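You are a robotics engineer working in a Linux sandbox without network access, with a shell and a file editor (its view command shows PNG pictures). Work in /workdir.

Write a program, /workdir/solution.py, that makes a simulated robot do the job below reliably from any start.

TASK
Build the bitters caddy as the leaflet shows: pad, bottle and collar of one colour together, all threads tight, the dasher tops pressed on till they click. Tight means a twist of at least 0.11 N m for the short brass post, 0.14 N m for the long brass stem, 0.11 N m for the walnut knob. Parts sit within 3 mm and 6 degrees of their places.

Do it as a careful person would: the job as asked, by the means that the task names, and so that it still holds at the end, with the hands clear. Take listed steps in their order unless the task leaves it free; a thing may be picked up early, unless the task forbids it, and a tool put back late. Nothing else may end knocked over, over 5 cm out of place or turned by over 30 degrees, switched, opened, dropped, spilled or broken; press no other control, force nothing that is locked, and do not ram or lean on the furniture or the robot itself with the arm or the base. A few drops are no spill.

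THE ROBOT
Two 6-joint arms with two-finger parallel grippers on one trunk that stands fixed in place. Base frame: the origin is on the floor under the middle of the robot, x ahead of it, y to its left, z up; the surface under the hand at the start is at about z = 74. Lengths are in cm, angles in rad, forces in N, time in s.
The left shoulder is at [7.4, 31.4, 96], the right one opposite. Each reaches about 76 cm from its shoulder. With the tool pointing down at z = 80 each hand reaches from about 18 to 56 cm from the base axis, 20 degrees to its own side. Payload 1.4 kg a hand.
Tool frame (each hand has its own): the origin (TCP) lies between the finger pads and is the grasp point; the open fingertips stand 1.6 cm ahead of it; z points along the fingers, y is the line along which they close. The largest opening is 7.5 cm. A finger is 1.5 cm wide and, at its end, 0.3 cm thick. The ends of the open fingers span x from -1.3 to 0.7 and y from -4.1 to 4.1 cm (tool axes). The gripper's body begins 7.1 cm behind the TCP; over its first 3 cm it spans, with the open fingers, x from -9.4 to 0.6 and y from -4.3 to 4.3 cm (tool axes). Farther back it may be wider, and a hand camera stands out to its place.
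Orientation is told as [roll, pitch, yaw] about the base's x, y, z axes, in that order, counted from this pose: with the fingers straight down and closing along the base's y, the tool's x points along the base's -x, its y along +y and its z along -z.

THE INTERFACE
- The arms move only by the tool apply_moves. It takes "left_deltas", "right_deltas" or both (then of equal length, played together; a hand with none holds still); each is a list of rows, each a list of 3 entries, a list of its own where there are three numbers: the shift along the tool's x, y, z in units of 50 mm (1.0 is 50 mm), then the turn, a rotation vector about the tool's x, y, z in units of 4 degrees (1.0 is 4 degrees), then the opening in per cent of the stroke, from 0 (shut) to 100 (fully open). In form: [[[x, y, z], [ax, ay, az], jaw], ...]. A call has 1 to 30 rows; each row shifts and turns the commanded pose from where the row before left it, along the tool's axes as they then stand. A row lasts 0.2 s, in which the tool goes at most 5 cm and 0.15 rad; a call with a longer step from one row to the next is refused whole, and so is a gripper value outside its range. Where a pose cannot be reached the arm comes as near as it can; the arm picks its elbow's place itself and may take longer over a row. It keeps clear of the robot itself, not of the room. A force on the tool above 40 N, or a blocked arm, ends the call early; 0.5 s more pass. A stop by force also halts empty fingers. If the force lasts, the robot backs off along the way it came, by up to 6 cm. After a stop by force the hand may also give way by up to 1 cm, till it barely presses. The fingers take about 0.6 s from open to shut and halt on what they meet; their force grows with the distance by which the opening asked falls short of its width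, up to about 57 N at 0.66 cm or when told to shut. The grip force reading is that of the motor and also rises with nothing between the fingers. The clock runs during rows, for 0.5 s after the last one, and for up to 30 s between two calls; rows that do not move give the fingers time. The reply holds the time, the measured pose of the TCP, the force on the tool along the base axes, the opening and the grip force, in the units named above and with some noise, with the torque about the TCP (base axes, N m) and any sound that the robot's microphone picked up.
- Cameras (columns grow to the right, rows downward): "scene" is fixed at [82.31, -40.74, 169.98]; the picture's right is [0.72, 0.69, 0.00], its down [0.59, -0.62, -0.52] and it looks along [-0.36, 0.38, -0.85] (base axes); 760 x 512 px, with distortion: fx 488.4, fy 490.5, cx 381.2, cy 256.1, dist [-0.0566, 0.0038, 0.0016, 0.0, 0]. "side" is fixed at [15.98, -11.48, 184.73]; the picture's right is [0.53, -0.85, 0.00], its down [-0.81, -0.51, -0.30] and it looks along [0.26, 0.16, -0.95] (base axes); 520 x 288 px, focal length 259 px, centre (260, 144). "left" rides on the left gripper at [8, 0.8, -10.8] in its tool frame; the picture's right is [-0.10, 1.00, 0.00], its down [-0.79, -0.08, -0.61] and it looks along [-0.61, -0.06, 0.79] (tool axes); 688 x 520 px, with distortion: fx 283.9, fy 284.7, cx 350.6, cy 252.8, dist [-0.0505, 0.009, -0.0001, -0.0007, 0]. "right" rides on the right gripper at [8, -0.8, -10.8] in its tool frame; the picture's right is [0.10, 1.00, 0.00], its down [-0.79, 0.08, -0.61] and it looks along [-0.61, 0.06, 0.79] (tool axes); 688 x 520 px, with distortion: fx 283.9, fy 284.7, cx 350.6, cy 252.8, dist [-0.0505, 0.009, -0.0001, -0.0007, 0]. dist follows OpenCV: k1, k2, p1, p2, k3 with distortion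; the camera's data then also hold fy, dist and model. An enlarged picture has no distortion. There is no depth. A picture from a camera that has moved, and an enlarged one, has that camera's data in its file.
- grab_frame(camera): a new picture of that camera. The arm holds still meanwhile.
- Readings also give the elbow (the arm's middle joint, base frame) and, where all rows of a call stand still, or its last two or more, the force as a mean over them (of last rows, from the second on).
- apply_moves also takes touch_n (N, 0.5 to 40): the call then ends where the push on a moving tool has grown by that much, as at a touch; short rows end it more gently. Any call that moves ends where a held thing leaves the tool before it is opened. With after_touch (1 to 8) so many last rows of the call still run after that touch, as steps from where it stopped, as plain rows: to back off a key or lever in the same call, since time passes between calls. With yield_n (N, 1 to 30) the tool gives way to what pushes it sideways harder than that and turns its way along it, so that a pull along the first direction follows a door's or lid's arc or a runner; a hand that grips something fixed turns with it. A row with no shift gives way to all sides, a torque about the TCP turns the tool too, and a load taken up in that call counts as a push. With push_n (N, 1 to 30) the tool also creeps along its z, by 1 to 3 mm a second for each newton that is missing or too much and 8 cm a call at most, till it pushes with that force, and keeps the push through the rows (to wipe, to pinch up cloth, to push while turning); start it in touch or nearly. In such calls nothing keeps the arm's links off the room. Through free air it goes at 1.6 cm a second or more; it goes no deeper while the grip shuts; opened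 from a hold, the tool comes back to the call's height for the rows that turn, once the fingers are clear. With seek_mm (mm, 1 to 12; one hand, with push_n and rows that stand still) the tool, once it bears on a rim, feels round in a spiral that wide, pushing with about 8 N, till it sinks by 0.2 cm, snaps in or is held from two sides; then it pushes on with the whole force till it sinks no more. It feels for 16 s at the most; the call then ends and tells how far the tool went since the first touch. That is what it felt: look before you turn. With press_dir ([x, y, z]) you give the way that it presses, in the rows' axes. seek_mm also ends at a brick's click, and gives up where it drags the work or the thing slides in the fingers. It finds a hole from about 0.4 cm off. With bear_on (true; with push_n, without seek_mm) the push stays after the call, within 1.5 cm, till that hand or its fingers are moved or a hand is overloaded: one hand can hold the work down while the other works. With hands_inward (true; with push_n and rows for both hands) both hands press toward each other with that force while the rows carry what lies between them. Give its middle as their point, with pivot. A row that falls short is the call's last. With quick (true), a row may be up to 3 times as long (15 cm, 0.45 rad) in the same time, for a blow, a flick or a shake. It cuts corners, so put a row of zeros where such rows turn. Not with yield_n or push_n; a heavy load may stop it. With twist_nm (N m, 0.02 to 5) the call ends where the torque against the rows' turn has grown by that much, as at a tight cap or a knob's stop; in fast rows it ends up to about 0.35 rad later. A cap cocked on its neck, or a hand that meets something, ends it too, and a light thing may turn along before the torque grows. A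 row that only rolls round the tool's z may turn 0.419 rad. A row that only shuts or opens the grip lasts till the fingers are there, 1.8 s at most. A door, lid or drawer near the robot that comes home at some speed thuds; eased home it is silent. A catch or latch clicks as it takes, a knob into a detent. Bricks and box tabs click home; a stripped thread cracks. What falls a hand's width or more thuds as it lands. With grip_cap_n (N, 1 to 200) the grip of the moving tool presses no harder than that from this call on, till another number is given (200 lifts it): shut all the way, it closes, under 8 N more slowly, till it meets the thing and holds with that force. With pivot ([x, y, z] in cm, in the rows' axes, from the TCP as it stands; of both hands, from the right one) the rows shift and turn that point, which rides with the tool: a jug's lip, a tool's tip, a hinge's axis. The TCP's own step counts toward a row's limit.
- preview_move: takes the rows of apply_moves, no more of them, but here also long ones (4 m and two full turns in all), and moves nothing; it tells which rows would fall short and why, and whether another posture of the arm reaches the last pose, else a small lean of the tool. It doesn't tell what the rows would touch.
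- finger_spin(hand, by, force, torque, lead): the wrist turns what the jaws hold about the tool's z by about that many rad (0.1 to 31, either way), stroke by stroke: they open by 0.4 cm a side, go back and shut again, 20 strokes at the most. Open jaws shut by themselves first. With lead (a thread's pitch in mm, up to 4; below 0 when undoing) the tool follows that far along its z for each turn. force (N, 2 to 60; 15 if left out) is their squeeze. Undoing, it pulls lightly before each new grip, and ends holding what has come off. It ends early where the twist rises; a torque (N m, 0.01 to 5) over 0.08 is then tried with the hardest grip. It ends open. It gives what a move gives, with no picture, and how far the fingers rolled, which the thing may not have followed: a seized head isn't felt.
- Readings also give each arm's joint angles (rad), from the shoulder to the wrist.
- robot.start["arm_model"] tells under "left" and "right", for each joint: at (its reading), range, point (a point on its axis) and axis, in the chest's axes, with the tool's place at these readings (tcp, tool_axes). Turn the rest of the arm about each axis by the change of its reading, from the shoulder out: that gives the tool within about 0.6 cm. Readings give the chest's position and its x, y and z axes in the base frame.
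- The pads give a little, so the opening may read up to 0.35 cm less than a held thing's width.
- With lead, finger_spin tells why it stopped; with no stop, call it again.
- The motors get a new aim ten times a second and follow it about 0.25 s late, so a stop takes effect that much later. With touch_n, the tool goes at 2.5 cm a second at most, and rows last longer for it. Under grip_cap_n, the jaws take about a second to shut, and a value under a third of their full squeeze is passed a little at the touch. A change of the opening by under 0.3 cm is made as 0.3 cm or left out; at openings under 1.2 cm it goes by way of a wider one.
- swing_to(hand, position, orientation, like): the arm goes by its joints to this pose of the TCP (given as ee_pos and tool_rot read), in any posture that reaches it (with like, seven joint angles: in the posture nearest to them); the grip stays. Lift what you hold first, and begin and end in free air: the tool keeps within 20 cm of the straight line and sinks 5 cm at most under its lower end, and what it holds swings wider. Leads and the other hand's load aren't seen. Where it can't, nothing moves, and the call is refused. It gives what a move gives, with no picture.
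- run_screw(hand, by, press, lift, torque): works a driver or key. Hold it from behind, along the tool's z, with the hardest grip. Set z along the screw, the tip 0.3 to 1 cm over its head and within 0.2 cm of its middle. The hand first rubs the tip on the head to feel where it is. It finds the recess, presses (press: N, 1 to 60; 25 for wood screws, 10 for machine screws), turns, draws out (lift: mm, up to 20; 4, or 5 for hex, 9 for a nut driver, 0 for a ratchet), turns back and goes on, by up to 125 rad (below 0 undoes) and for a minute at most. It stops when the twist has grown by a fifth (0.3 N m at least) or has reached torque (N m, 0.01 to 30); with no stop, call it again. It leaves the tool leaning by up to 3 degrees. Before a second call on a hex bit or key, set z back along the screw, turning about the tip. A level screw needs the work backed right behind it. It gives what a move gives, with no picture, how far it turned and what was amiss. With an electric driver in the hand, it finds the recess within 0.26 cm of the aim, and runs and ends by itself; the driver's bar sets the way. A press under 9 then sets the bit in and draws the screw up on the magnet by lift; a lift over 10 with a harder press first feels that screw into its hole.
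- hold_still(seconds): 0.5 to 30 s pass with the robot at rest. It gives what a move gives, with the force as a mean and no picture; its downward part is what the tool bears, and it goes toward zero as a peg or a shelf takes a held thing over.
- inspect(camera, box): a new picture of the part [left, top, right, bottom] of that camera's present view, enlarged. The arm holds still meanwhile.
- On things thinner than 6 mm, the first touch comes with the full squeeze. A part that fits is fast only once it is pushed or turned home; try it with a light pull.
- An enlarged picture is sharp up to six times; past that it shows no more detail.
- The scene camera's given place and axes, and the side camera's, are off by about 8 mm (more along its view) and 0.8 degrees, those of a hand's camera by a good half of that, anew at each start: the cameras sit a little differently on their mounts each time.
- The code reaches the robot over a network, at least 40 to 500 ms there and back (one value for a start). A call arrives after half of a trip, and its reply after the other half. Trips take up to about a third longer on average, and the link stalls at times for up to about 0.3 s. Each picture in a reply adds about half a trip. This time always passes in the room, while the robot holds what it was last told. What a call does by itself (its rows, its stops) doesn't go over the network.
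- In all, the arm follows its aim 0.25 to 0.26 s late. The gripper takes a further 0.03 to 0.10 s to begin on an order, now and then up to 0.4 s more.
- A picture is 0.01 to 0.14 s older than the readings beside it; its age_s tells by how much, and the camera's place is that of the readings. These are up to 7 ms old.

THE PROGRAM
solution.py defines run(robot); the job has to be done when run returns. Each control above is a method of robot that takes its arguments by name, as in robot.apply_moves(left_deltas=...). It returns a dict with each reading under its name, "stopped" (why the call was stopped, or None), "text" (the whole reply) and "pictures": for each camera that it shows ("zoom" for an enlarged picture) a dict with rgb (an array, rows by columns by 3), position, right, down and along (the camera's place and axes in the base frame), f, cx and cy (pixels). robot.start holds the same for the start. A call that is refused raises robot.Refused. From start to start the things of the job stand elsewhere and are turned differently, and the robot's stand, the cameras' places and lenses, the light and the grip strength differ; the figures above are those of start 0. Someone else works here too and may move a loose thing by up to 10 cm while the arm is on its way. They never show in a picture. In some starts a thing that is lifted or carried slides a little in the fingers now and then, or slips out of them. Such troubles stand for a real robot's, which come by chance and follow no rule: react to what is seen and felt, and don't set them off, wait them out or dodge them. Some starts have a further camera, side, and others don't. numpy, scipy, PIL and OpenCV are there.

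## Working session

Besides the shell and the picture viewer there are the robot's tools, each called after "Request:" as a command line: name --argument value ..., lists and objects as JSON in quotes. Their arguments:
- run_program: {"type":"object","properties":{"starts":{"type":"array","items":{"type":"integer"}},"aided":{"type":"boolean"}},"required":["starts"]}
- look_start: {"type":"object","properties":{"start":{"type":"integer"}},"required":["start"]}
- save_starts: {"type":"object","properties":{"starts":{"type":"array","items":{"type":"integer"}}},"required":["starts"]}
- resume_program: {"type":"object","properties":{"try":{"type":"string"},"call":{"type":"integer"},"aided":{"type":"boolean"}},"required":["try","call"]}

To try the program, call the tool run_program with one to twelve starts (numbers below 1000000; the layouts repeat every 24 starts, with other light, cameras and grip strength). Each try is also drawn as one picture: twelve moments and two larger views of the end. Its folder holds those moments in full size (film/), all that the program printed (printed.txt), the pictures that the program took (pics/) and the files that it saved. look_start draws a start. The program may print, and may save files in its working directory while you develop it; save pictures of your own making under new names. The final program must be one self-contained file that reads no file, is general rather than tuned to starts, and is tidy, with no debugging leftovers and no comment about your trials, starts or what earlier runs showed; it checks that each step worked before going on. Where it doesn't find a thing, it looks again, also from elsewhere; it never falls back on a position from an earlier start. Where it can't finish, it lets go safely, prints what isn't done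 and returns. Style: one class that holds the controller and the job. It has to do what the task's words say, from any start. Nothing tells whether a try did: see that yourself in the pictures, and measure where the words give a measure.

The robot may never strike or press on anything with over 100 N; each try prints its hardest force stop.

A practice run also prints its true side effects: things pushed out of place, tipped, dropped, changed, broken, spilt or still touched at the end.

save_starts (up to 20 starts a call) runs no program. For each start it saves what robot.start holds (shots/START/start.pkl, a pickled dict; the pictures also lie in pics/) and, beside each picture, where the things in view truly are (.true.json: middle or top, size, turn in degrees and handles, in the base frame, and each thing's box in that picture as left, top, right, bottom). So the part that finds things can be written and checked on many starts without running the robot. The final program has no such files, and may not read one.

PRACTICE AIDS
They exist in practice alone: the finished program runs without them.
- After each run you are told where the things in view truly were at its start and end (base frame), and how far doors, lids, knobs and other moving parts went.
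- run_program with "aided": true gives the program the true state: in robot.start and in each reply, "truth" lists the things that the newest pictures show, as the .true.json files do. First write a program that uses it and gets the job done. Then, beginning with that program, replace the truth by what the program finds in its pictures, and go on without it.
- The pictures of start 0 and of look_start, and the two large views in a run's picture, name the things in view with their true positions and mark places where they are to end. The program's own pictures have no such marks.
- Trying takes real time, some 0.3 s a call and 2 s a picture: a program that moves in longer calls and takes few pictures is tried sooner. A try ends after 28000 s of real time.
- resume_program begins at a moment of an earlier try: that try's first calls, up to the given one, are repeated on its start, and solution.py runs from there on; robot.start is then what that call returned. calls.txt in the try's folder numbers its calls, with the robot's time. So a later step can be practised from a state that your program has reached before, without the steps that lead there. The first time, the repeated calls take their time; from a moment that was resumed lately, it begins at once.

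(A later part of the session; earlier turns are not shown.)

```bash
cd /workdir; ls; ls src dev tmp runs | head -150; wc -l src/*.py
```

```text
dev
pics
runs
shots
solution.py
src
start0
tmp
dev:
__pycache__
build.py
caddy.py
ed.py
harness.py
lib.py
sheet.py
show.py
vis.py

runs:
003_start1
004_start10
005_start10
006_start10
007_start9
008_start0
008_start11
008_start7
008_start9
009_start9
010_start10
011_start0
012_start0
013_start10
013_start13
014_start10
014_start13
015_start10
015_start13
016_start10
016_start13
017_start10
018_start10
019_start10
020_start10
021_start10
022_start10
023_start24
023_start25
023_start27
023_start30
023_start31
023_start32
023_start33
023_start36
023_start41
023_start42
023_start44
023_start47

src:
10_geometry.py
20_models.py
30_arm.py
40_sight.py
50_setup.py
60_handling.py

tmp:
a.png
an1.py
an2.py
b.png
base1.py
cal.pkl
cal1.py
cal2.py
cal3.py
det.py
det0.pkl
det1.pkl
e.py
fing.pkl
fing.py
fing2.py
fing3.py
fing4.py
fitdev.py
hy.py
prof.pkl
prof.py
prof2.py
prof3.py
scenes0.png
scenes1.png
scenes2.png
stiff.py
t.py
t2.py
v.py
  149 src/10_geometry.py
   57 src/20_models.py
  184 src/30_arm.py
  216 src/40_sight.py
   61 src/50_setup.py
  157 src/60_handling.py
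  824 total
```

```bash
cd /workdir; cat src/10_geometry.py src/20_models.py
```

```text
"""Builds the bitters caddy with two soft arms, guided by their hand cameras.

Lengths are in cm, angles in rad, and a pose is a 4 x 4 matrix. Every part is a solid model whose
edges are fitted to the pictures. The same models tell what hides what, and what would touch what.
"""
import itertools
from functools import lru_cache
from types import SimpleNamespace as Record

import cv2
import numpy as np
from numpy.linalg import inv, norm
from scipy.optimize import least_squares
from scipy.spatial import ConvexHull
from scipy.spatial.transform import Rotation

X, Y, Z = np.eye(3)
FINGERS_DOWN = np.diag([-1.0, 1.0, -1.0, 1.0])


def pose(at=(0, 0, 0), turn=(0, 0, 0)):
    """The pose, or poses, with this origin and rotation vector."""
    at, turn = np.broadcast_arrays(np.array(at, float), np.array(turn, float))
    result = np.tile(np.eye(4), at.shape[:-1] + (1, 1))
    result[..., :3, 3] = at
    result[..., :3, :3] = Rotation.from_rotvec(turn.reshape(-1, 3).copy()).as_matrix().reshape(at.shape + (3,))
    return result


def spin(axis, angles):
    return pose(turn=np.multiply.outer(angles, axis))


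def moved(frame, points):
    return np.asarray(points, float) @ frame[..., :3, :3].swapaxes(-1, -2) + frame[..., None, :3, 3]


def difference(start, end):
    """Shift and rotation vector, along the outer axes, that lead from one pose to another."""
    turn = end[..., :3, :3] @ start[..., :3, :3].swapaxes(-1, -2)
    shift = end[..., :3, 3] - start[..., :3, 3]
    return np.concatenate([shift, Rotation.from_matrix(turn.reshape(-1, 3, 3)).as_rotvec().reshape(shift.shape)], -1)


def stepped(start, steps):
    """The poses that these differences lead to."""
    return pose(start[:3, 3] + steps[..., :3], steps[..., 3:]) @ pose(-start[:3, 3]) @ start


def grid(*axes):
    return np.array(list(itertools.product(*axes)), float)


def lathe(*profile, at=(0, 0), sides=48):
    """Corners of a convex round piece, from its (radius, height) pairs."""
    angles = np.arange(sides) * 2 * np.pi / sides
    return np.array([(at[0] + r * np.cos(a), at[1] + r * np.sin(a), z) for r, z in profile for a in angles])


def along_edges(starts, ends, count):
    """Evenly spread points on a set of edges, and the edges' directions there."""
    lengths = norm(ends - starts, axis=1)
    total = np.cumsum(lengths)
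    marks = (np.arange(count) + 0.5) * total[-1] / count
    which = np.searchsorted(total, marks)
    ways = (ends - starts)[which] / lengths[which, None]
    return ends[which] - ways * (total[which] - marks)[:, None], ways


def solid(pieces, holes=()):
    """A model made of convex pieces less convex holes, each given by its corners."""
    planes, edges = [], []
    for number, corners in enumerate([*pieces, *holes]):
        hull = ConvexHull(corners)
        planes.append(np.unique(hull.equations.round(6), axis=0))
        face, corner = np.nonzero(hull.neighbors > np.arange(len(hull.neighbors))[:, None])
        found = np.stack([corners[hull.simplices[face, corner - 1]], corners[hull.simplices[face, corner - 2]],
                          hull.equations[face, :3], hull.equations[hull.neighbors[face, corner], :3]], 1)
        flatness = (found[:, 2] * found[:, 3]).sum(1)
        edges.append(found[flatness < (0.99999 if number < len(pieces) else 0.8)])
    skin = np.vstack(edges[:len(pieces)])
    cloud = np.vstack([along_edges(skin[:, 0], skin[:, 1], 233)[0], *(p[::1 + len(p) // 24] for p in pieces)])
    middle = (cloud.min(0) + cloud.max(0)) / 2
    return Record(pieces=planes[:len(pieces)], holes=planes[len(pieces):], edges=np.vstack(edges), cloud=cloud,
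                  middle=middle, radius=norm(cloud - middle, axis=1).max(), height=cloud[:, 2].max())


def hidden(shape, points, eye):
    """Which points the shape hides from the eye, all in the shape's own frame."""
    def inside(planes, margin):
        depth = points @ planes[:, :3].T + planes[:, 3] + margin
        rate = (eye - points) @ planes[:, :3].T + 1e-12
        return (np.where(rate < 0, -depth / rate, 0).max(1).clip(0), np.where(rate > 0, -depth / rate, 1).min(1))

    gaps = [inside(planes, -0.02) for planes in shape.holes]
    result = np.zeros(len(points), bool)
    for planes in shape.pieces:
        enter, leave = inside(planes, 0.015)
        blocked = enter < leave
        for begin, end in gaps:
            blocked &= (begin > enter) | (end < leave)
        result |= blocked
    return result


def outside(shape, points):
    """About how far the points lie outside the shape, leaving its holes out of account."""
    return np.min([(points @ planes[:, :3].T + planes[:, 3]).max(-1) for planes in shape.pieces], 0)


def project(shot, points):
    local = (points - shot.pose[:3, 3]) @ shot.pose[:3, :3]
    return local[..., :2] / local[..., 2:].clip(0.1) * shot.focus + shot.centre


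def sample(image, pixels):
    pixels = np.asarray(pixels, np.float32).reshape(len(pixels), -1, 2)
    return cv2.remap(image, pixels, None, cv2.INTER_LINEAR, borderMode=cv2.BORDER_CONSTANT)


def kinematics(chain, joints):
    """The tool's pose and Jacobian for one or many sets of joint angles."""
    angles = (np.asarray(joints) - chain.rest)[..., None, None]
    links = np.eye(4) + np.sin(angles) * chain.twists + (1 - np.cos(angles)) * (chain.twists @ chain.twists)
    frames = list(itertools.accumulate(np.moveaxis(links, -3, 0), np.matmul, initial=chain.foot))
    tool = frames[-1] @ chain.tool
    lines = np.stack(frames[1:], -3)[..., :3, :] @ chain.lines
    sweep = np.cross(lines[..., 0], tool[..., None, :3, 3] - lines[..., 1])
    return tool, np.concatenate([sweep, lines[..., 0]], -1).swapaxes(-1, -2)


def joints_for(chain, tools, joints, limits=(-9, 9)):
    """Joint angles for one or many tool poses, found from a guess, and whether they get there."""
    scale = np.array([1, 1, 1, 15, 15, 15])
    for _ in range(25):
        now, jacobian = kinematics(chain, joints)
        miss, jacobian = difference(now, tools) * scale, jacobian * scale[:, None]
        if abs(miss).max() < 1e-4:
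            break
        step = np.linalg.solve(jacobian.swapaxes(-1, -2) @ jacobian + 0.3 * np.eye(6),
                               jacobian.swapaxes(-1, -2) @ miss[..., None])[..., 0]
        joints = np.clip(joints + step / np.maximum(1, abs(step).max(-1, keepdims=True) / 0.4), *limits)
    return joints, norm(miss, axis=-1) < 0.02


def aimed(point, heading, lean, spot):
    """Tool poses that bring a spot of the tool to a point, leaning outward along a heading."""
    return pose(point) @ spin(Z, heading) @ spin(-Y, lean) @ FINGERS_DOWN @ pose(-np.asarray(spot))


TABLE, TRAY = 74.0, 74.5
WORK = np.array([31.0, 1.0])  # where the base is built on
POCKETS = {"blue": (-4.1, 4.1), "green": (4.1, 4.1), "red": (4.1, -4.1), "orange": (-4.1, -4.1)}
HUES = {"blue": (220, 25, 0.4), "green": (135, 35, 0.27), "red": (347, 17, 0.43), "orange": (24, 12, 0.6),
        "brass": (46, 14, 0.35)}
SHAPES = {
    "base": solid([grid([-7.5, 7.5], [-7.5, 7.5], [0.25, 2]), lathe((0.4, 2), (0.4, 2.62), (0.3, 2.8))],
                  [lathe((1.89, 1.22), (2.07, 2), at=at) for at in POCKETS.values()]),
    "plate": solid([grid([-7, 7], [-7, 7], [0, 0.4]), lathe((1.18, 0.4), (1.18, 1.8))],
                   [lathe((0.44, 0), (0.44, 1.8))] + [lathe((2.13, 0), (2.13, 0.4), at=at) for at in POCKETS.values()]),
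    "post": solid([lathe((0.94, 0), (0.94, 3.6)), lathe((0.4, 3.6), (0.4, 6.02), (0.3, 6.2))]),
    "stem": solid([lathe((0.95, 0), (0.95, 7)), lathe((0.4, 7), (0.4, 7.62), (0.3, 7.8))]),
    "knob": solid([lathe((1.6, 0), *((0.9 + 0.7 * np.cos(a), 1.9 + 0.7 * np.sin(a))
                                     for a in np.linspace(0, np.pi / 2, 7)))]),
    "bottle": solid([lathe((1.99, 0), (1.99, 6.8), (1.3, 8.4)), lathe((0.9, 8.4), (0.9, 10.8))],
                    [lathe((0.54, 8.5), (0.54, 10.8))]),
    "collar": solid([lathe((1.64, 0), (1.64, 1.1))], [lathe((1.06, 0), (1.06, 1.1))]),
    "dasher": solid([lathe((1.25, 0), (1.25, 1.18)), lathe((1.25, 1.18), (1.25, 1.49), (0.4, 1.9)),
                     lathe((0.4, 1.9), (0.25, 3))]),
}
# For each kind of part: the height on its axis where it is held, its width there, the squeeze in N, and how far
# above its seat it is when it meets its host, and when it has slipped on.
KINDS = {kind: Record(hold=hold, width=width, squeeze=squeeze, meets=meets, rests=rests)
         for kind, (hold, width, squeeze, meets, rests) in {
             "post": (2.3, 1.87, 35, 0.8, 0.37), "bottle": (9.6, 1.8, 50, 0.78, 0), "plate": (1.25, 2.36, 60, 2.6, 0),
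             "stem": (5.6, 1.9, 45, 0.8, 0.37), "collar": (0.8, 3.28, 25, 2.4, 0), "dasher": (0.95, 2.5, 200, 1.18, 0.5),
             "knob": (1.2, 3.2, 30, 0.8, 0.37)}.items()}
PITCH = 0.125
for _k, _f in (("post", 200), ("stem", 200), ("knob", 35)): KINDS[_k].tighten = _f
PAD = np.array([0.05, 0, 1.1])  # the spot between the fingertips that holds things


@lru_cache(maxsize=None)
def hand_shape(width, tips_only=False):
    """The gripper in its tool frame, at this opening."""
    def level(z, thick):
        return grid([0.65, max(-0.465 - 0.92 * (1.6 - z), -7.5)], [width / 2, width / 2 + thick], [z])

    def pair(*levels):
        return [np.vstack(levels) * [1, side, 1] for side in (1, -1)]

    if tips_only:
        return solid(pair(level(1.6, 0.27), level(0.2, 0.522)))
    fingers = pair(level(1.6, 0.27), level(-1.1, 0.755)) + pair(level(-1.1, 0.755), level(-4, 2), level(-7.1, 2.5))
    camera = np.vstack([grid([6.5, 9.5], [-2.3, 2.3], [-9.5, -13.5]), grid([0], [-1.5, 1.5], [-13, -16])])
    shape = solid([*fingers, grid([-9.4, 0.65], [-4.3, 4.3], [-7.1, -26]), camera])
    shape.without_camera = Record(pieces=shape.pieces[:-1], holes=[], middle=shape.middle, radius=shape.radius)
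    return shape


JOINTS = [0, 1, 3, 4, 5, 6]
PLAY = np.array([5, 12, 12, 9, 4, 7]) * 1e-3          # how far friction lets each joint lag behind its aim
SHAKE = np.array([3, 13, -10, 5, 7, 7]) * 1e-3        # a to and fro of the aims that just overcomes that friction
STIFFNESS = np.array([80, 80, 80, 25, 10, 10]) * 100  # N cm per rad
STROKE = 7.5
```

```bash
cd /workdir; cat src/30_arm.py
```

```text
class CaddyBuilder:
    """The arms' controller, their sight, and the job."""

    def __init__(self, robot):
        self.robot = robot
        self.reply = robot.start
        self.left, self.right = self.arms = self.new_arm("left", 1), self.new_arm("right", -1)
        self.parts = []
        self.base = None
        self.stands = 0

    # ---- Arms ----

    def new_arm(self, name, side):
        start = self.robot.start
        model = {key: np.array(value, float) for key, value in start["arm_model"][name].items()}
        axes = model["axis"][JOINTS] / norm(model["axis"][JOINTS], axis=1, keepdims=True)
        points = model["point"][JOINTS]
        twists = np.zeros((6, 4, 4))
        twists[:, :3, :3] = np.cross(np.eye(3), axes[:, None])
        twists[:, :3, 3] = np.cross(points, axes)
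        read = Record(rest=model["at"][JOINTS], twists=twists, foot=pose(start["chest position"]),
                      lines=np.stack([np.c_[axes, np.zeros(6)], np.c_[points, np.ones(6)]], -1),
                      tool=pose(model["tcp"], Rotation.from_matrix(model["tool_axes"].T).as_rotvec()))
        limits = model["range"][JOINTS].T + [[0.08], [-0.08]]
        limits[0, 2] = 0.6  # the elbow stays bent
        picture = start["pictures"][name]
        arm = Record(name=name, side=side, read=read, true=read, limits=limits, lens=dict(picture, rgb=None),
                     size=picture["rgb"].shape[1::-1], shoulder=points[0] + start["chest position"],
                     command=self.read_pose(name), joints=read.rest, goal=read.rest, play=np.zeros(6),
                     bias=np.zeros(6), opening=STROKE, width=STROKE, held=None, adrift=False, views=[])
        arm.mount = arm.read_mount = arm.finger_mount = inv(arm.command) @ self.camera_pose(picture)
        return arm

    def read_pose(self, name):
        turn = Rotation.from_euler("xyz", self.reply[name + "_tool_rot"]).as_rotvec()
        return pose(self.reply[name + "_ee_pos"], turn) @ FINGERS_DOWN

    def note(self, reply):
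        self.reply = reply
        for arm in self.arms:
            guess = np.array(reply[arm.name + "_joint angles"])[JOINTS]
            arm.joints = joints_for(arm.read, self.read_pose(arm.name), guess)[0]
            arm.width = reply[arm.name + "_grip_width"]

    @staticmethod
    def tool(arm):
        """Where the tool truly is, as far as the calibration tells."""
        return kinematics(arm.true, arm.joints)[0]

    def reach(self, arm, tools, guess=None):
        if guess is None:
            way = tools[..., :2, 3] - arm.shoulder[:2]
            guess = np.tile([0, 0.5, 1.5, 0.9, np.pi / 2, 0], way.shape[:-1] + (1,))
            guess[..., 0] = np.arctan2(way[..., 1], way[..., 0]) * arm.read.lines[0, 2, 0]
        return joints_for(arm.true, tools, guess, arm.limits)

    def send(self, arm, aims):
        """Leads the commanded pose through these joint angles, one row each."""
        tools = [arm.command]
        for tool in kinematics(arm.read, np.array(aims))[0]:
            step = difference(tools[-1], tool)
            steps = np.linspace(0, step, 2 + int(max(norm(step[:3]) / 4.9, norm(step[3:]) / 0.145)))[1:]
            tools.extend(stepped(tools[-1], steps))
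        del tools[0]
        for first in range(0, len(tools), 30):
            ends = tools[first:first + 30]
            steps = difference(np.eye(4), inv([arm.command, *ends[:-1]]) @ np.array(ends))
            rows = [[list(step[:3] / 5), list(step[3:] / np.radians(4)), 100 * arm.opening / STROKE]
                    for step in steps.round(7)]
            self.note(self.robot.apply_moves(**{arm.name + "_deltas": rows}))
            arm.command = ends[-1]
            if self.reply["stopped"]:
                arm.command, arm.goal, arm.adrift = self.read_pose(arm.name), arm.joints, True
                return

    def follow(self, arm, path, force=(0, 0, 0), shake=None):
        """Moves along joint angles, aiming ahead by the friction's lag and by the force wanted (one, or one a row).

        With a shake, given for the first and last row, the aims go to and fro so that no joint sticks.
        """
        pushes = np.broadcast_to(force, (len(path), 3))[:, None] @ kinematics(arm.true, np.array(path))[1][:, :3]
        aims = []
        for number, (goal, push) in enumerate(zip(path, pushes[:, 0] / STIFFNESS)):
            arm.play = np.clip(arm.play + 6 * (goal - arm.goal), -PLAY, PLAY) * (shake is None)
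            ahead = arm.play if shake is None else SHAKE * np.interp(number + 1, [0, len(path)], shake) * (-1) ** number
            arm.goal = goal
            aims.append(goal + ahead + arm.bias + push)
        self.send(arm, aims)

    @staticmethod
    def eased(arm, corners, speed):
        """Rows of joint angles through the corners, with a soft start and end."""
        dense = np.vstack([np.linspace(a, b, 9)[:-1] for a, b in zip(corners, corners[1:])] + [corners[-1]])
        tools = kinematics(arm.read, dense)[0]
        steps = difference(tools[:-1], tools[1:])
        efforts = np.max([norm(steps[:, :3], axis=1) / 4.2, norm(steps[:, 3:], axis=1) / 0.125,
                          abs(np.diff(dense, axis=0)).max(1) / 0.16], 0)
        marks = np.r_[0, np.cumsum(efforts + 1e-9)]
        count = int(1.5 * marks[-1] / speed) + 2
        times = np.arange(1, count + 1) / count
        return np.array([np.interp((3 - 2 * times) * times ** 2 * marks[-1], marks, joint) for joint in dense.T]).T

    def line(self, arm, tool, speed=0.4, **options):
        """Moves the tool straight to a pose."""
        start = kinematics(arm.true, arm.goal)[0]
        tools = stepped(start, np.linspace(0, difference(start, tool), 7))
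        corners = self.reach(arm, tools, np.tile(arm.goal, (7, 1)))[0]
        self.follow(arm, self.eased(arm, corners, speed), **options)

    def settle(self, arm, tolerance=0.25):
        """Lets the arm come to rest on its goal in free air, and learns how far it sags there."""
        for number in range(4):
            self.follow(arm, [arm.goal] * 14, shake=(3.2, 0))
            arm.bias = arm.bias + (arm.goal - arm.joints) / (1 + 0.6 * number)
            if norm(difference(self.tool(arm), kinematics(arm.true, arm.goal)[0])[:3]) < tolerance:
                return

    def anchor(self, arm):
        """Sets the commanded pose anew, in free air, since grips and stops shift it by an unknown amount."""
        arm.command, arm.goal, arm.bias, arm.adrift = self.read_pose(arm.name), arm.joints, np.zeros(6), False
        at, turn, joints = (self.reply[arm.name + key] for key in ("_ee_pos", "_tool_rot", "_joint angles"))
        self.note(self.robot.swing_to(hand=arm.name, position=at, orientation=turn, like=joints))

    def grip(self, arm, opening, force=200):
        arm.adrift |= arm.opening == 0
        arm.opening = min(opening, STROKE)
        still = [[0, 0, 0], [0, 0, 0], 100 * arm.opening / STROKE]
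        self.note(self.robot.apply_moves(**{arm.name + "_deltas": [still] * 2}, grip_cap_n=force))

    def clearance(self, shape, frames, things, floor=TRAY):
        """For each of the shape's poses, about its distance from the things and the floor."""
        clouds = moved(frames, shape.cloud)
        least = np.minimum(clouds[..., 2].min(1) - floor, 3)
        for thing in things:
            near = norm(clouds - moved(thing.pose, [thing.shape.middle]), axis=2).min(1) < thing.shape.radius + 6
            if near.any():
                least[near] = np.min([least[near], outside(thing.shape, moved(inv(thing.pose), clouds[near])).min(1),
                                      outside(shape, moved(inv(frames[near]) @ thing.pose, thing.shape.cloud)).min(1)], 0)
        return least

    def obstacles(self, arm, *ignored):
        """All that stands about, with the other hand and its load."""
        other = self.right if arm is self.left else self.left
        if other.held:
            other.held.pose = self.tool(other) @ other.grasp
        hand = Record(shape=hand_shape(round(other.width * 2) / 2), pose=self.tool(other))
        return [hand] + [part for part in self.parts if all(part is not one for one in (arm.held, *ignored))]

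    def rate(self, arm, tools, opening, things, floor=TRAY):
        """Joint angles for each tool pose, and a cost: high for strain or little room, infinite where it can't be."""
        joints, reached = self.reach(arm, tools)
        costs = np.full(len(tools), np.inf)
        if reached.any():
            room = self.clearance(hand_shape(opening), tools[reached], things, floor)
            strain = (8 * (1.05 - joints[:, 2]).clip(0) ** 2 + 0.1 * joints[:, 5] ** 2
                      + 0.5 * (joints[:, 4] - np.pi / 2) ** 2 + 3 * (abs(joints[:, 3]) - 1.2).clip(0) ** 2)
            costs[reached] = strain[reached] + 4 * (0.7 - room).clip(0) ** 2 + np.where(room < 0, np.inf, 0)
        return joints, costs

    def travel(self, arm, goal):
        """Goes to these joint angles by the lowest arch that keeps hand and load clear."""
        if arm.adrift:
            self.anchor(arm)
        things = self.obstacles(arm)
        ways = []
        for rise, fall in sorted(grid(*[[0, 0.1, 0.22, 0.4]] * 2).tolist(), key=sum):
            raised = np.clip([arm.goal, goal] + np.outer([rise, fall], [0, -1, 0, 1, 0, 0]), *arm.limits)
            path = self.eased(arm, [arm.goal, *raised, goal], 1)
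            tools = kinematics(arm.true, np.vstack([arm.goal, self.eased(arm, [arm.goal, *raised, goal], 0.6)]))[0]
            room = self.clearance(hand_shape(round(arm.width * 2) / 2), tools, things)
            if arm.held:
                room = np.minimum(room, self.clearance(arm.held.shape, tools @ arm.grasp, things))
            wanted = np.minimum(2, np.min([room[end] + 0.3 * norm(tools[:, :3, 3] - tools[end, :3, 3], axis=1)
                                           for end in (0, -1)], 0) - 0.1)
            ways.append(((room - wanted).min(), path))
            if ways[-1][0] >= 0:
                break
        self.follow(arm, max(ways, key=lambda way: way[0])[1])

    def park(self, arm):
        self.travel(arm, self.reach(arm, aimed([24, 42 * arm.side, 99], 0.6 * arm.side, 0, Z))[0])
```

```bash
cd /workdir; cat src/40_sight.py
```

```text
    # ---- Sight ----

    @staticmethod
    def camera_pose(picture):
        axes = np.column_stack([picture["right"], picture["down"], picture["along"]])
        return pose(picture["position"], Rotation.from_matrix(axes).as_rotvec())

    def look(self, arm, points, margin):
        """An enlarged picture of these points, with a margin in cm, from the hand's camera."""
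        lens = Record(pose=self.tool(arm) @ arm.mount, focus=arm.lens["f"], centre=[arm.lens["cx"], arm.lens["cy"]])
        pixels = project(lens, points)
        border = margin * lens.focus / norm(points.mean(0) - lens.pose[:3, 3])
        half = np.array(arm.size) * np.clip(((np.ptp(pixels, axis=0) / 2 + border) / arm.size).max(), 1 / 12, 0.5)
        middle = np.clip((pixels.min(0) + pixels.max(0)) / 2, half, arm.size - half)
        box = np.r_[middle - half, middle + half].round().astype(int).tolist()
        picture = self.robot.inspect(camera=arm.name, box=box)["pictures"]["zoom"]
        arm.joints = joints_for(arm.read, self.camera_pose(picture) @ inv(arm.read_mount), arm.joints)[0]
        return Record(pose=self.tool(arm) @ arm.mount, focus=picture["f"], rgb=picture["rgb"], arm=arm,
                      centre=np.array([picture["cx"], picture["cy"]]) - 0.5, fields={},
                      image=cv2.GaussianBlur(picture["rgb"].astype(np.float32), (0, 0), 0.8),
                      hand=Record(shape=hand_shape(round(arm.width, 1)).without_camera, pose=self.tool(arm)))

    @staticmethod
    def tinted(shot, colour):
        hue, spread, saturation = HUES[colour]
        hsv = cv2.cvtColor(shot.image / 255, cv2.COLOR_RGB2HSV)
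        return (abs((hsv[..., 0] - hue + 180) % 360 - 180) < spread) & (hsv[..., 1] > saturation) & (hsv[..., 2] > 0.1)

    @staticmethod
    def outline(shot, shape, frame, count, covers=()):
        """Points on the shape's edges that the picture should show, their pixels and the normals there."""
        eye = moved(inv(frame), [shot.pose[:3, 3]])[0]
        starts, ends, one, other = shape.edges.transpose(1, 0, 2)
        facing = ((eye - starts) * one).sum(1) > 0, ((eye - starts) * other).sum(1) > 0
        shown = (facing[0] != facing[1]) | ((one * other).sum(1) < 0.93) & (facing[0] | (len(shape.holes) > 0))
        points, ways = along_edges(starts[shown], ends[shown], count)
        seen = ~hidden(shape, points, eye)
        points, ways = moved(frame, points[seen]), ways[seen] @ frame[:3, :3].T
        pixels = project(shot, points)
        seen = ((pixels > 4) & (pixels < np.array(shot.image.shape[1::-1]) - 5)).all(1)
        for cover in covers:
            local = moved(inv(cover.pose), np.vstack([points, shot.pose[:3, 3]]))
            rays = (local[:-1] - local[-1]) / norm(local[:-1] - local[-1], axis=1, keepdims=True)
            near = seen & (norm(np.cross(rays, cover.shape.middle - local[-1]), axis=1) < cover.shape.radius)
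            seen[near] = ~hidden(cover.shape, local[:-1][near], local[-1])
        normals = (project(shot, points + 0.01 * ways) - pixels)[:, ::-1] * [1, -1]
        return points[seen], pixels[seen], normals[seen] / norm(normals[seen], axis=1, keepdims=True)

    def scan(self, shot, shape, frame, shifts, step, covers=()):
        """How well the shape's outline matches the picture's edges at each of these shifts."""
        points, _, normals = self.outline(shot, shape, frame, 200, covers)
        if len(points) < 20:
            return np.zeros(len(shifts))
        blur = max(1, round(0.6 * step * shot.focus / norm(frame[:3, 3] - shot.pose[:3, 3])))
        if blur not in shot.fields:
            smooth = cv2.GaussianBlur(shot.image, (0, 0), blur)
            slopes = (cv2.Scharr(smooth, -1, 1, 0) + 1j * cv2.Scharr(smooth, -1, 0, 1)) * blur / 32
            field = (slopes ** 2).sum(2) / ((abs(slopes) ** 2).sum(2) + 30)
            shot.fields[blur] = np.dstack([field.real, field.imag]).astype(np.float32)
        doubled = (normals @ [1, 1j]) ** 2
        found = sample(shot.fields[blur], project(shot, points + shifts[:, None]))
        return (found[..., 0] @ doubled.real + found[..., 1] @ doubled.imag) / len(points)

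    @staticmethod
    def edge_offsets(shot, pixels, normals, reach):
        """How far along each normal the likeliest edge lies, and how clear it is."""
        steps = np.arange(-reach - 1, reach + 1.01, 0.5)
        lines, sideways = pixels[:, None] + steps[:, None] * normals[:, None], (normals[:, ::-1] * [1, -1])[:, None]
        levels = np.mean([sample(shot.image, lines + side * sideways) for side in (-3, -1.5, 0, 1.5, 3)], 0)
        slopes = norm(levels[:, 2:] - levels[:, :-2], axis=2)
        before, here, after, steps = slopes[:, :-2], slopes[:, 1:-1], slopes[:, 2:], steps[2:-2]
        clear = here ** 2 / (here ** 2 + 25) * (here >= before) * (here >= after)
        best = np.arange(len(pixels)), (clear * here ** 0.3 * np.exp(-0.8 * (steps / reach) ** 2)).argmax(1)
        fine = 0.25 * (before - after)[best] / np.minimum((before - 2 * here + after)[best], -1e-6)
        return steps[best[1]] + fine.clip(-0.25, 0.25), clear[best]

    def fit(self, shot, shape, frame, doubt, covers=(), about=None, start=None, reaches=(6, 4, 2.5, 1.5)):
        """The pose at which the shape's edges lie on the picture's, and the share of them that do.

        The frame is the pose expected, and doubt its six spreads, along the axes of the frame "about".
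        """
        about = pose(frame[:3, 3]) if about is None else about
        change = np.zeros(6) if start is None else difference(np.eye(4), inv(about) @ start @ inv(frame) @ about)
        firmness = np.diag(np.array(doubt, float) ** -2)
        for reach in reaches:
            now = about @ pose(change[:3], change[3:]) @ inv(about) @ frame
            points, pixels, normals = self.outline(shot, shape, now, 500, covers)
            if len(points) < 25:
                return frame, 0
            offsets, clear = self.edge_offsets(shot, pixels, normals, reach)
            nudged = change + 1e-4 * np.eye(6)
            nudged = moved(about @ pose(nudged[:, :3], nudged[:, 3:]) @ inv(about) @ frame @ inv(now), points)
            slopes = ((project(shot, nudged) - pixels) * normals).sum(2) / 1e-4
            step = np.zeros(6)
            for softness in np.geomspace(reach, max(0.4, reach / 5), 6):
                weighted = slopes * 0.5 * clear / (1 + ((offsets - step @ slopes) / softness) ** 2)
                step = np.linalg.solve(weighted @ slopes.T + firmness, weighted @ offsets - firmness @ change)
            change += step
        share = np.mean((abs(offsets - step @ slopes) < 0.9) * clear)
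        return about @ pose(change[:3], change[3:]) @ inv(about) @ frame, share

    def locate(self, shot, shape, frame, span, doubt, covers=(), about=None, plane=None):
        """Like fit, after a search up to span away: across the view, or along the two axes of a plane."""
        step = max(span / 25, 2.5 * norm(frame[:3, 3] - shot.pose[:3, 3]) / shot.focus)
        shifts = grid(*[np.arange(-span, span + step / 2, step)] * 2) @ (shot.pose[:3, :2].T if plane is None else plane)
        scores = self.scan(shot, shape, frame, shifts, step, covers) * (1 - 0.1 * (norm(shifts, axis=1) / span) ** 2)
        return self.fit(shot, shape, frame, doubt, covers, about, pose(shifts[scores.argmax()]) @ frame)

    def view(self, arm, point, distance, turn=0.0, lean=0.0, lowest=TRAY + 4):
        """Takes the camera to see a point clear of the fingers, as near to this turn and lean as can be."""
        extras = grid(np.arange(8) * 0.12, [0, 0.3, 0.6], [0, 0.12, 0.24])
        spots = arm.mount[:3, 3] + np.outer(distance * (1 - extras[:, 2]), [-0.27, 0, 0.963])
        tools = aimed(point, self.bearing(arm, point) + turn * (1 - extras[:, 1]), lean + extras[:, 0], spots)
        joints, costs = self.rate(arm, tools, STROKE, self.obstacles(arm), lowest)
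        costs += extras @ [3, 3, 6]
        if np.isfinite(costs.min()):
            self.travel(arm, joints[costs.argmin()])
        return np.isfinite(costs.min())

    @staticmethod
    def bearing(arm, point):
        return np.arctan2(point[1] - arm.shoulder[1], point[0] - arm.shoulder[0])

    # ---- Calibration ----

    def sight_fingers(self, arm):
        """Finds where the camera sits on the hand from the fingertips in its picture."""
        tips = hand_shape(round(arm.width, 2), True)
        shot = self.look(arm, moved(self.tool(arm), tips.cloud), 1.3)
        seen, share = max((self.locate(shot, tips, pose(shot.pose[:3, 2] * depth) @ shot.hand.pose, 1.3,
                                       [0.5] * 3 + [0.004] * 3) for depth in np.arange(-1, 1.1, 0.4)),
                          key=lambda found: found[1])
        if share > 0.3:
            arm.mount = arm.finger_mount = inv(seen) @ shot.pose
        return share > 0.3

    def pads_in(self, shot):
        """The base's rough pose from its blue, green and red pads, or None."""
        colours = list(POCKETS)[:3]
        pads = np.array([(*POCKETS[colour], 1.4) for colour in colours])
        corners = (pads - pads.mean(0)) @ [1, 1j, 0]
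        spots = []
        for colour in colours:
            _, _, stats, middles = cv2.connectedComponentsWithStats(self.tinted(shot, colour).astype(np.uint8))
            spots.append([middles[n] for n in np.argsort(-stats[:, 4])[:7] if n and stats[n, 4] > 60])
        least, rough, chosen = 1, None, None
        for pixels in itertools.product(*spots):
            rays = np.c_[(pixels - shot.centre) / shot.focus, np.ones(3)] @ shot.pose[:3, :3].T
            flat = (shot.pose[:3, 3] + rays * (TABLE + 1.4 - shot.pose[2, 3]) / rays[:, 2:]) @ [1, 1j, 0]
            ratios = (flat - flat.mean()) / corners
            misfit = ratios.std() / 0.25 + abs(abs(ratios.mean()) - 1) / 0.6
            if misfit < least:
                middle = flat.mean() - ratios.mean() * (pads.mean(0) @ [1, 1j, 0])
                least, chosen = misfit, pixels
                rough = pose([middle.real, middle.imag, TABLE], Z * np.angle(ratios.mean()))
        if rough is None:
            return None
        change = least_squares(lambda x: np.append(project(shot, moved(rough @ pose(x[:3], x[3:]), pads)) - chosen,
                                                   x[3:5] * 40), np.zeros(6)).x
        return rough @ pose(change[:3], change[3:])

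    def sight_base(self, arm, point, distance, turn, lean, margin, lowest=TRAY + 6):
        """Looks for the empty base near a point, and keeps the view for the calibration."""
        if not self.view(arm, point, distance, turn, lean, lowest):
            return False
        shot = self.look(arm, point + grid([-7, 7], [-7, 7], [0]), margin)
        rough = self.pads_in(shot)
        if rough is None:
            return False
        seen, share = self.fit(shot, SHAPES["base"], rough, [2] * 3 + [0.1] * 3, [shot.hand],
                               reaches=(14, 9, 6, 4, 2.5, 1.5))
        if share < 0.5:
            return False
        if self.base is None:
            self.base = Record(kind="base", colour=None, shape=SHAPES["base"], pose=seen, placed=True)
            self.parts.append(self.base)
        elif len(arm.views) > 2 and arm.views[-1][2] == self.stands and norm(difference(seen, self.base.pose) * [1, 1, 0, 0, 0, 15]) > 2:
            self.stands += 1
        arm.views.append((arm.joints, inv(shot.pose) @ seen, self.stands))
        self.calibrate()
        return True

    def calibrate(self):
        """Fits joint offsets, foot and camera of both arms, and the base's stands, to all views of the base."""
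        spreads = np.r_[0.02, 0.02, 0.02, 0.06, 0.06, 0.06, 1, 1, 1, 0.008, 0.008, 0.008, 0.06, 0.06, 0.06]

        def model(arm, x):
            chain = Record(**vars(arm.read))
            chain.rest, chain.foot = chain.rest - x[:6], pose(x[6:9]) @ chain.foot
            return chain, pose(x[12:], x[9:12]) @ arm.finger_mount

        def stand(x):
            flat = x[30:].reshape(-1, 3)
            return pose(flat * [1, 1, 0] + TABLE * Z, flat * Z)

        def misfits(x):
            rows = [x[:30] / np.tile(spreads, 2)]
            for arm, own in zip(self.arms, (x[:15], x[15:30])):
                chain, mount = model(arm, own)
                if arm.views:
                    joints, seen, stands = map(np.array, zip(*arm.views))
                    rows.append(difference(stand(x)[stands], kinematics(chain, joints)[0] @ mount @ seen)
                                / ([0.04] * 3 + [0.003] * 3))
            return np.concatenate(rows, axis=None)

        guess = np.zeros(33 + 3 * self.stands)
        for arm in self.arms:
            for joints, seen, number in arm.views:
                seen = kinematics(arm.true, joints)[0] @ arm.mount @ seen
                guess[30 + 3 * number:33 + 3 * number] = *seen[:2, 3], np.arctan2(seen[1, 0], seen[0, 0])
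        result = least_squares(misfits, guess, loss="soft_l1", f_scale=2, x_scale="jac", max_nfev=25)
        for arm, own in zip(self.arms, (result.x[:15], result.x[15:30])):
            arm.true, arm.mount = model(arm, own)
        self.base.pose = stand(result.x)[-1]
        return result
```

```bash
cd /workdir; cat src/50_setup.py src/60_handling.py
```

```text
    # ---- Getting ready ----

    def find_base(self, arm):
        near = [] if self.base is None else [self.base.pose[:2, 3]]
        for at in [*near, (47, 6), (36, 0), (52, 18), (52, -8), (38, 15), (38, -15), (60, 5)]:
            if any(self.sight_base(arm, np.r_[at, TABLE + 2], 36, turn, 0.15, 20, TABLE + 14) for turn in (0, 0.5)):
                return
        raise RuntimeError("the base isn't to be found")

    def get_to_know(self, arm, views):
        """Calibrates an arm on the base from these (distance, turn, lean) views."""
        self.park(self.right if arm is self.left else self.left)
        if not arm.views:
            for at, opening in (((30, 17), 4), ((30, 17), 6), ((24, 25), 3), ((35, 8), 5)):
                self.travel(arm, self.reach(arm, aimed([at[0], at[1] * arm.side, 93], -0.5 * arm.side, 0, Z))[0])
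                self.grip(arm, opening)
                if self.sight_fingers(arm):
                    break
            self.grip(arm, STROKE)
        self.find_base(arm)
        for distance, turn, lean in views:
            self.sight_base(arm, self.base.pose[:3, 3] + 2 * Z, distance, turn, lean, 3 if len(arm.views) > 1 else 6)

    def slide_base(self, arm):
        """Pinches the wall between two pockets and slides the base to where both hands can work upright."""
        yaw = np.arctan2(self.base.pose[1, 0], self.base.pose[0, 0])
        target = pose([*WORK, TABLE], Z * (yaw - yaw % (np.pi / 2) + np.pi / 4))
        walls, headings, leans = grid(np.arange(4) * np.pi / 2, [0, np.pi], np.arange(7) * 0.1).T
        holds = spin(Z, walls) @ aimed([-4.1, 0, 1.3], headings, leans, [0.35, 0, 1.6])
        things = self.obstacles(arm, self.base)
        joints, costs = self.rate(arm, pose(3 * Z) @ self.base.pose @ holds, STROKE, things)
        best = np.argmin(costs + self.rate(arm, target @ holds, STROKE, things)[1] + leans)
        self.travel(arm, joints[best])
        self.settle(arm)
        self.line(arm, self.base.pose @ holds[best])
        self.grip(arm, 0)
        end = target @ holds[best]
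        for _ in range(3):
            way = difference(self.tool(arm), end)[:3]
            if not 3.5 < arm.width < 4.8 or norm(way) < 1:
                break
            self.line(arm, end, 0.2, force=8 * way / norm(way))
            arm.goal = arm.joints
        self.follow(arm, [arm.goal] * 3)
        if arm.width > 3.5:
            self.base.pose = self.tool(arm) @ inv(holds[best])
        self.stands += 1
        self.grip(arm, STROKE)
        self.line(arm, pose(3 * Z) @ self.tool(arm))

    def prepare(self):
        self.get_to_know(self.left, [(28, 0.6, 0.3), (28, -0.6, 0.5)])
        for _ in range(4):
            if norm(self.base.pose[:2, 3] - WORK) < 2.5:
                break
            self.slide_base(self.left)
            self.find_base(self.left)
        views = [(25, 0, 0), (27, 1.3, 0), (27, -1.3, 0), (24, 0, 0.65), (24, 0.7, 0.35), (24, -0.7, 0.35)]
        for arm in self.arms:
            self.get_to_know(arm, views)


    # ---- Handling ----

    def covers(self, shot, part):
        return [shot.hand] + [other for other in self.parts if other is not part]

    def sight_part(self, shot, part, span, doubt):
        """Corrects the pose of a part that isn't held, and tells whether the picture shows it."""
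        seen, share = self.locate(shot, part.shape, part.pose, span, doubt, self.covers(shot, part), plane=np.eye(3)[:2])
        if share > 0.3:
            part.pose = seen
        return share > 0.3

    def sight_held(self, shot):
        """Corrects how the part sits in the fingers, and tells whether the picture shows it."""
        arm, part, tool = shot.arm, shot.arm.held, shot.hand.pose
        doubt = [0.15, 0.04, 0.15, 0.006, 0.04, 0.04 if part.kind == "plate" else 0.006]
        seen, share = self.locate(shot, part.shape, tool @ arm.grasp, 0.5, doubt, [shot.hand], tool @ pose(PAD),
                                  tool[:3, [0, 2]].T)
        if share > 0.3:
            arm.grasp = inv(tool) @ seen
        part.pose = tool @ arm.grasp
        return share > 0.3

    def best_hold(self, arm, part, lean_wanted):
        """The hand's pose, in the part's frame, that is easiest to reach and leans about as wanted."""
        kind = KINDS[part.kind]
        point = moved(part.pose, [kind.hold * Z])[0]
        headings = self.bearing(arm, point) + np.arange(-6, 7) * 0.25
        if part.kind == "plate":
            headings = np.arctan2(part.pose[1, 0], part.pose[0, 0]) + np.arange(4) * np.pi / 2
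        headings, leans = grid(headings, np.arange(10) * 0.09).T
        tools = aimed(point, headings, leans, PAD)
        things, floor = self.obstacles(arm, part), part.pose[2, 3] - 0.7
        costs = sum(self.rate(arm, pose(rise * Z) @ tools, round(kind.width + 1.6, 1), things, floor)[1] for rise in (0, 4))
        costs += 2 * abs(leans - lean_wanted)
        if not np.isfinite(costs.min()):
            raise RuntimeError(f"no hand can get at the {part.kind}")
        return inv(part.pose) @ tools[costs.argmin()]

    def pick(self, arm, part, lean_wanted=0.0):
        kind = KINDS[part.kind]
        hold = self.best_hold(arm, part, lean_wanted)
        self.grip(arm, kind.width + 1.6)
        self.travel(arm, self.reach(arm, pose(4 * Z) @ part.pose @ hold)[0])
        self.settle(arm)
        shot = self.look(arm, moved(part.pose, part.shape.cloud), 1.5)
        if not self.sight_part(shot, part, 1.5, [1, 1, 0.25, 0.01, 0.01, 0.05 if part.kind == "plate" else 0.001]):
            return False
        self.line(arm, pose(2 * Z) @ part.pose @ hold)
        self.line(arm, part.pose @ hold, 0.15)
        self.settle(arm, 0.15)
        self.grip(arm, 0, kind.squeeze)
        if abs(arm.width - kind.width + 0.1) > 0.3:
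            self.grip(arm, kind.width + 1.6)
            self.line(arm, pose(4 * Z) @ part.pose @ hold)
            return False
        arm.held, arm.grasp = part, inv(self.tool(arm)) @ part.pose
        arm.grasp = pose(-Y * moved(arm.grasp, [kind.hold * Z])[0, 1]) @ arm.grasp
        self.line(arm, pose(4.5 * Z) @ part.pose @ hold, 0.2)
        return True

    def let_go(self, arm, rise=4):
        part = arm.held
        part.pose = self.tool(arm) @ arm.grasp
        arm.goal = arm.joints
        self.follow(arm, [arm.goal] * 8, -Z, shake=(2, 0))
        self.grip(arm, arm.width + 1.2)
        arm.held = None
        self.line(arm, pose(rise * Z) @ self.tool(arm), 0.2)

    def easiest_turn(self, arm, target):
        """The turn about the target's axis at which the hand best brings its part there."""
        turns = spin(Z, np.arange(4) * np.pi / 2 if arm.held.kind == "plate" else np.arange(24) * np.pi / 12)
        things, opening = self.obstacles(arm), round(arm.width + 1.2, 1)
        costs = sum(self.rate(arm, pose(rise * Z) @ target @ turns @ inv(arm.grasp), opening, things, TABLE)[1]
                    for rise in (0, 3))
        if not np.isfinite(costs.min()):
            raise RuntimeError(f"there is no room to set the {arm.held.kind} down")
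        return turns[costs.argmin()]

    def mate(self, arm, host, seat):
        """Slips the held part onto its host, wiggling it where it bears on a rim. The seat is in the host's frame."""
        part, kind = arm.held, KINDS[arm.held.kind]
        seat = seat @ self.easiest_turn(arm, host.pose @ seat)

        def above(height):
            return host.pose @ seat @ pose(height * Z) @ inv(arm.grasp)

        def height():
            return (inv(host.pose @ seat) @ self.tool(arm) @ arm.grasp)[2, 3]

        if part.kind == "plate":
            self.travel(arm, self.reach(arm, above(9))[0])
            self.settle(arm)
            self.sight_held(self.look(arm, moved(self.tool(arm) @ arm.grasp, part.shape.cloud), 0.5))
            self.line(arm, above(8))
        else:
            self.travel(arm, self.reach(arm, above(kind.meets + 2.5))[0])
        for _ in range(3):
            self.line(arm, above(kind.meets + 1.5), 0.2)
            self.settle(arm, 0.15)
            shown = np.vstack([moved(self.tool(arm) @ arm.grasp, part.shape.cloud), moved(host.pose @ seat, [0 * Z])])
            shot = self.look(arm, shown, 3 if host is self.base else 1)
            self.sight_held(shot)
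            self.sight_part(shot, host, 0.5, [0.3, 0.3, 0.12, 0.006, 0.006, 0.02])
            self.line(arm, above(kind.meets + 0.4), 0.1)
            self.settle(arm, 0.08)
            self.line(arm, above(kind.meets - 0.35), 0.05)
            for sideways in (0, 0.6, 1.1, 1.6, 2.2):
                angles = np.arange(14) * np.pi / 6
                self.follow(arm, [arm.goal] * 14, np.c_[sideways * np.cos(angles), sideways * np.sin(angles), [-2.5] * 14],
                            shake=(2, 1.5))
                self.tell("wiggle", sideways, height(), inv(host.pose @ seat) @ self.tool(arm) @ arm.grasp)
                if height() < kind.meets - 0.25:
                    break
            else:
                continue
            self.line(arm, above(kind.rests), 0.1, force=-1.5 * Z, shake=(1.5, 1.5))
            self.follow(arm, [arm.goal] * 10, -3 * Z, shake=(2, 0.5))
            self.tell("down", 0, height(), inv(host.pose @ seat) @ self.tool(arm) @ arm.grasp)
            if height() < kind.rests + 0.22:
                return
        raise RuntimeError(f"the {part.kind} doesn't go on")

    def twist(self, arm, axis, angle):
        """Turns the tool about an upright axis, clockwise for a positive angle and following the thread."""
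        start = kinematics(arm.true, arm.goal)[0]
        angles = np.linspace(0, -angle, 13)
        tools = pose(axis + np.outer(angles, Z) * PITCH / (2 * np.pi)) @ spin(Z, angles) @ pose(-axis) @ start
        self.follow(arm, self.eased(arm, self.reach(arm, tools)[0], 1), -1.5 * Z * (angle > 0))
        return self.reply[arm.name + "_moment"][2]

    def screw(self, arm):
        """Starts the held part on its thread, then turns it home with an upright hand till the fingers slip."""
        part, kind = arm.held, KINDS[arm.held.kind]
        self.twist(arm, (self.tool(arm) @ arm.grasp)[:3, 3], 0.9)
        self.let_go(arm)
        point = moved(part.pose, [kind.hold * Z])[0]
        start = aimed(point, self.bearing(arm, point) + 1.6, 0, PAD)
        self.travel(arm, self.reach(arm, pose(4 * Z) @ start)[0])
        self.settle(arm)
        self.sight_part(self.look(arm, moved(part.pose, part.shape.cloud), 1), part, 0.5, [0.2, 0.2, 0.1, 0.02, 0.02, 0.001])
        point = moved(part.pose, [kind.hold * Z])[0]
        start = aimed(point, self.bearing(arm, point) + 1.6, 0, PAD)
        for stroke in range(12):
            self.line(arm, pose(-Z * min(kind.rests, 0.06 * stroke)) @ start, 0.3)
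            self.settle(arm)
            self.grip(arm, 0, kind.tighten)
            twists = [self.twist(arm, point, 1.6) for _ in range(2)]
            self.tell("stroke", stroke, twists, arm.width)
            self.follow(arm, [arm.goal] * 2)
            self.grip(arm, kind.width + 1.2)
            if min(twists) > 0.22:
                break
            self.twist(arm, point, -3.2)
        self.line(arm, pose(5 * Z) @ self.tool(arm), 0.3)
```

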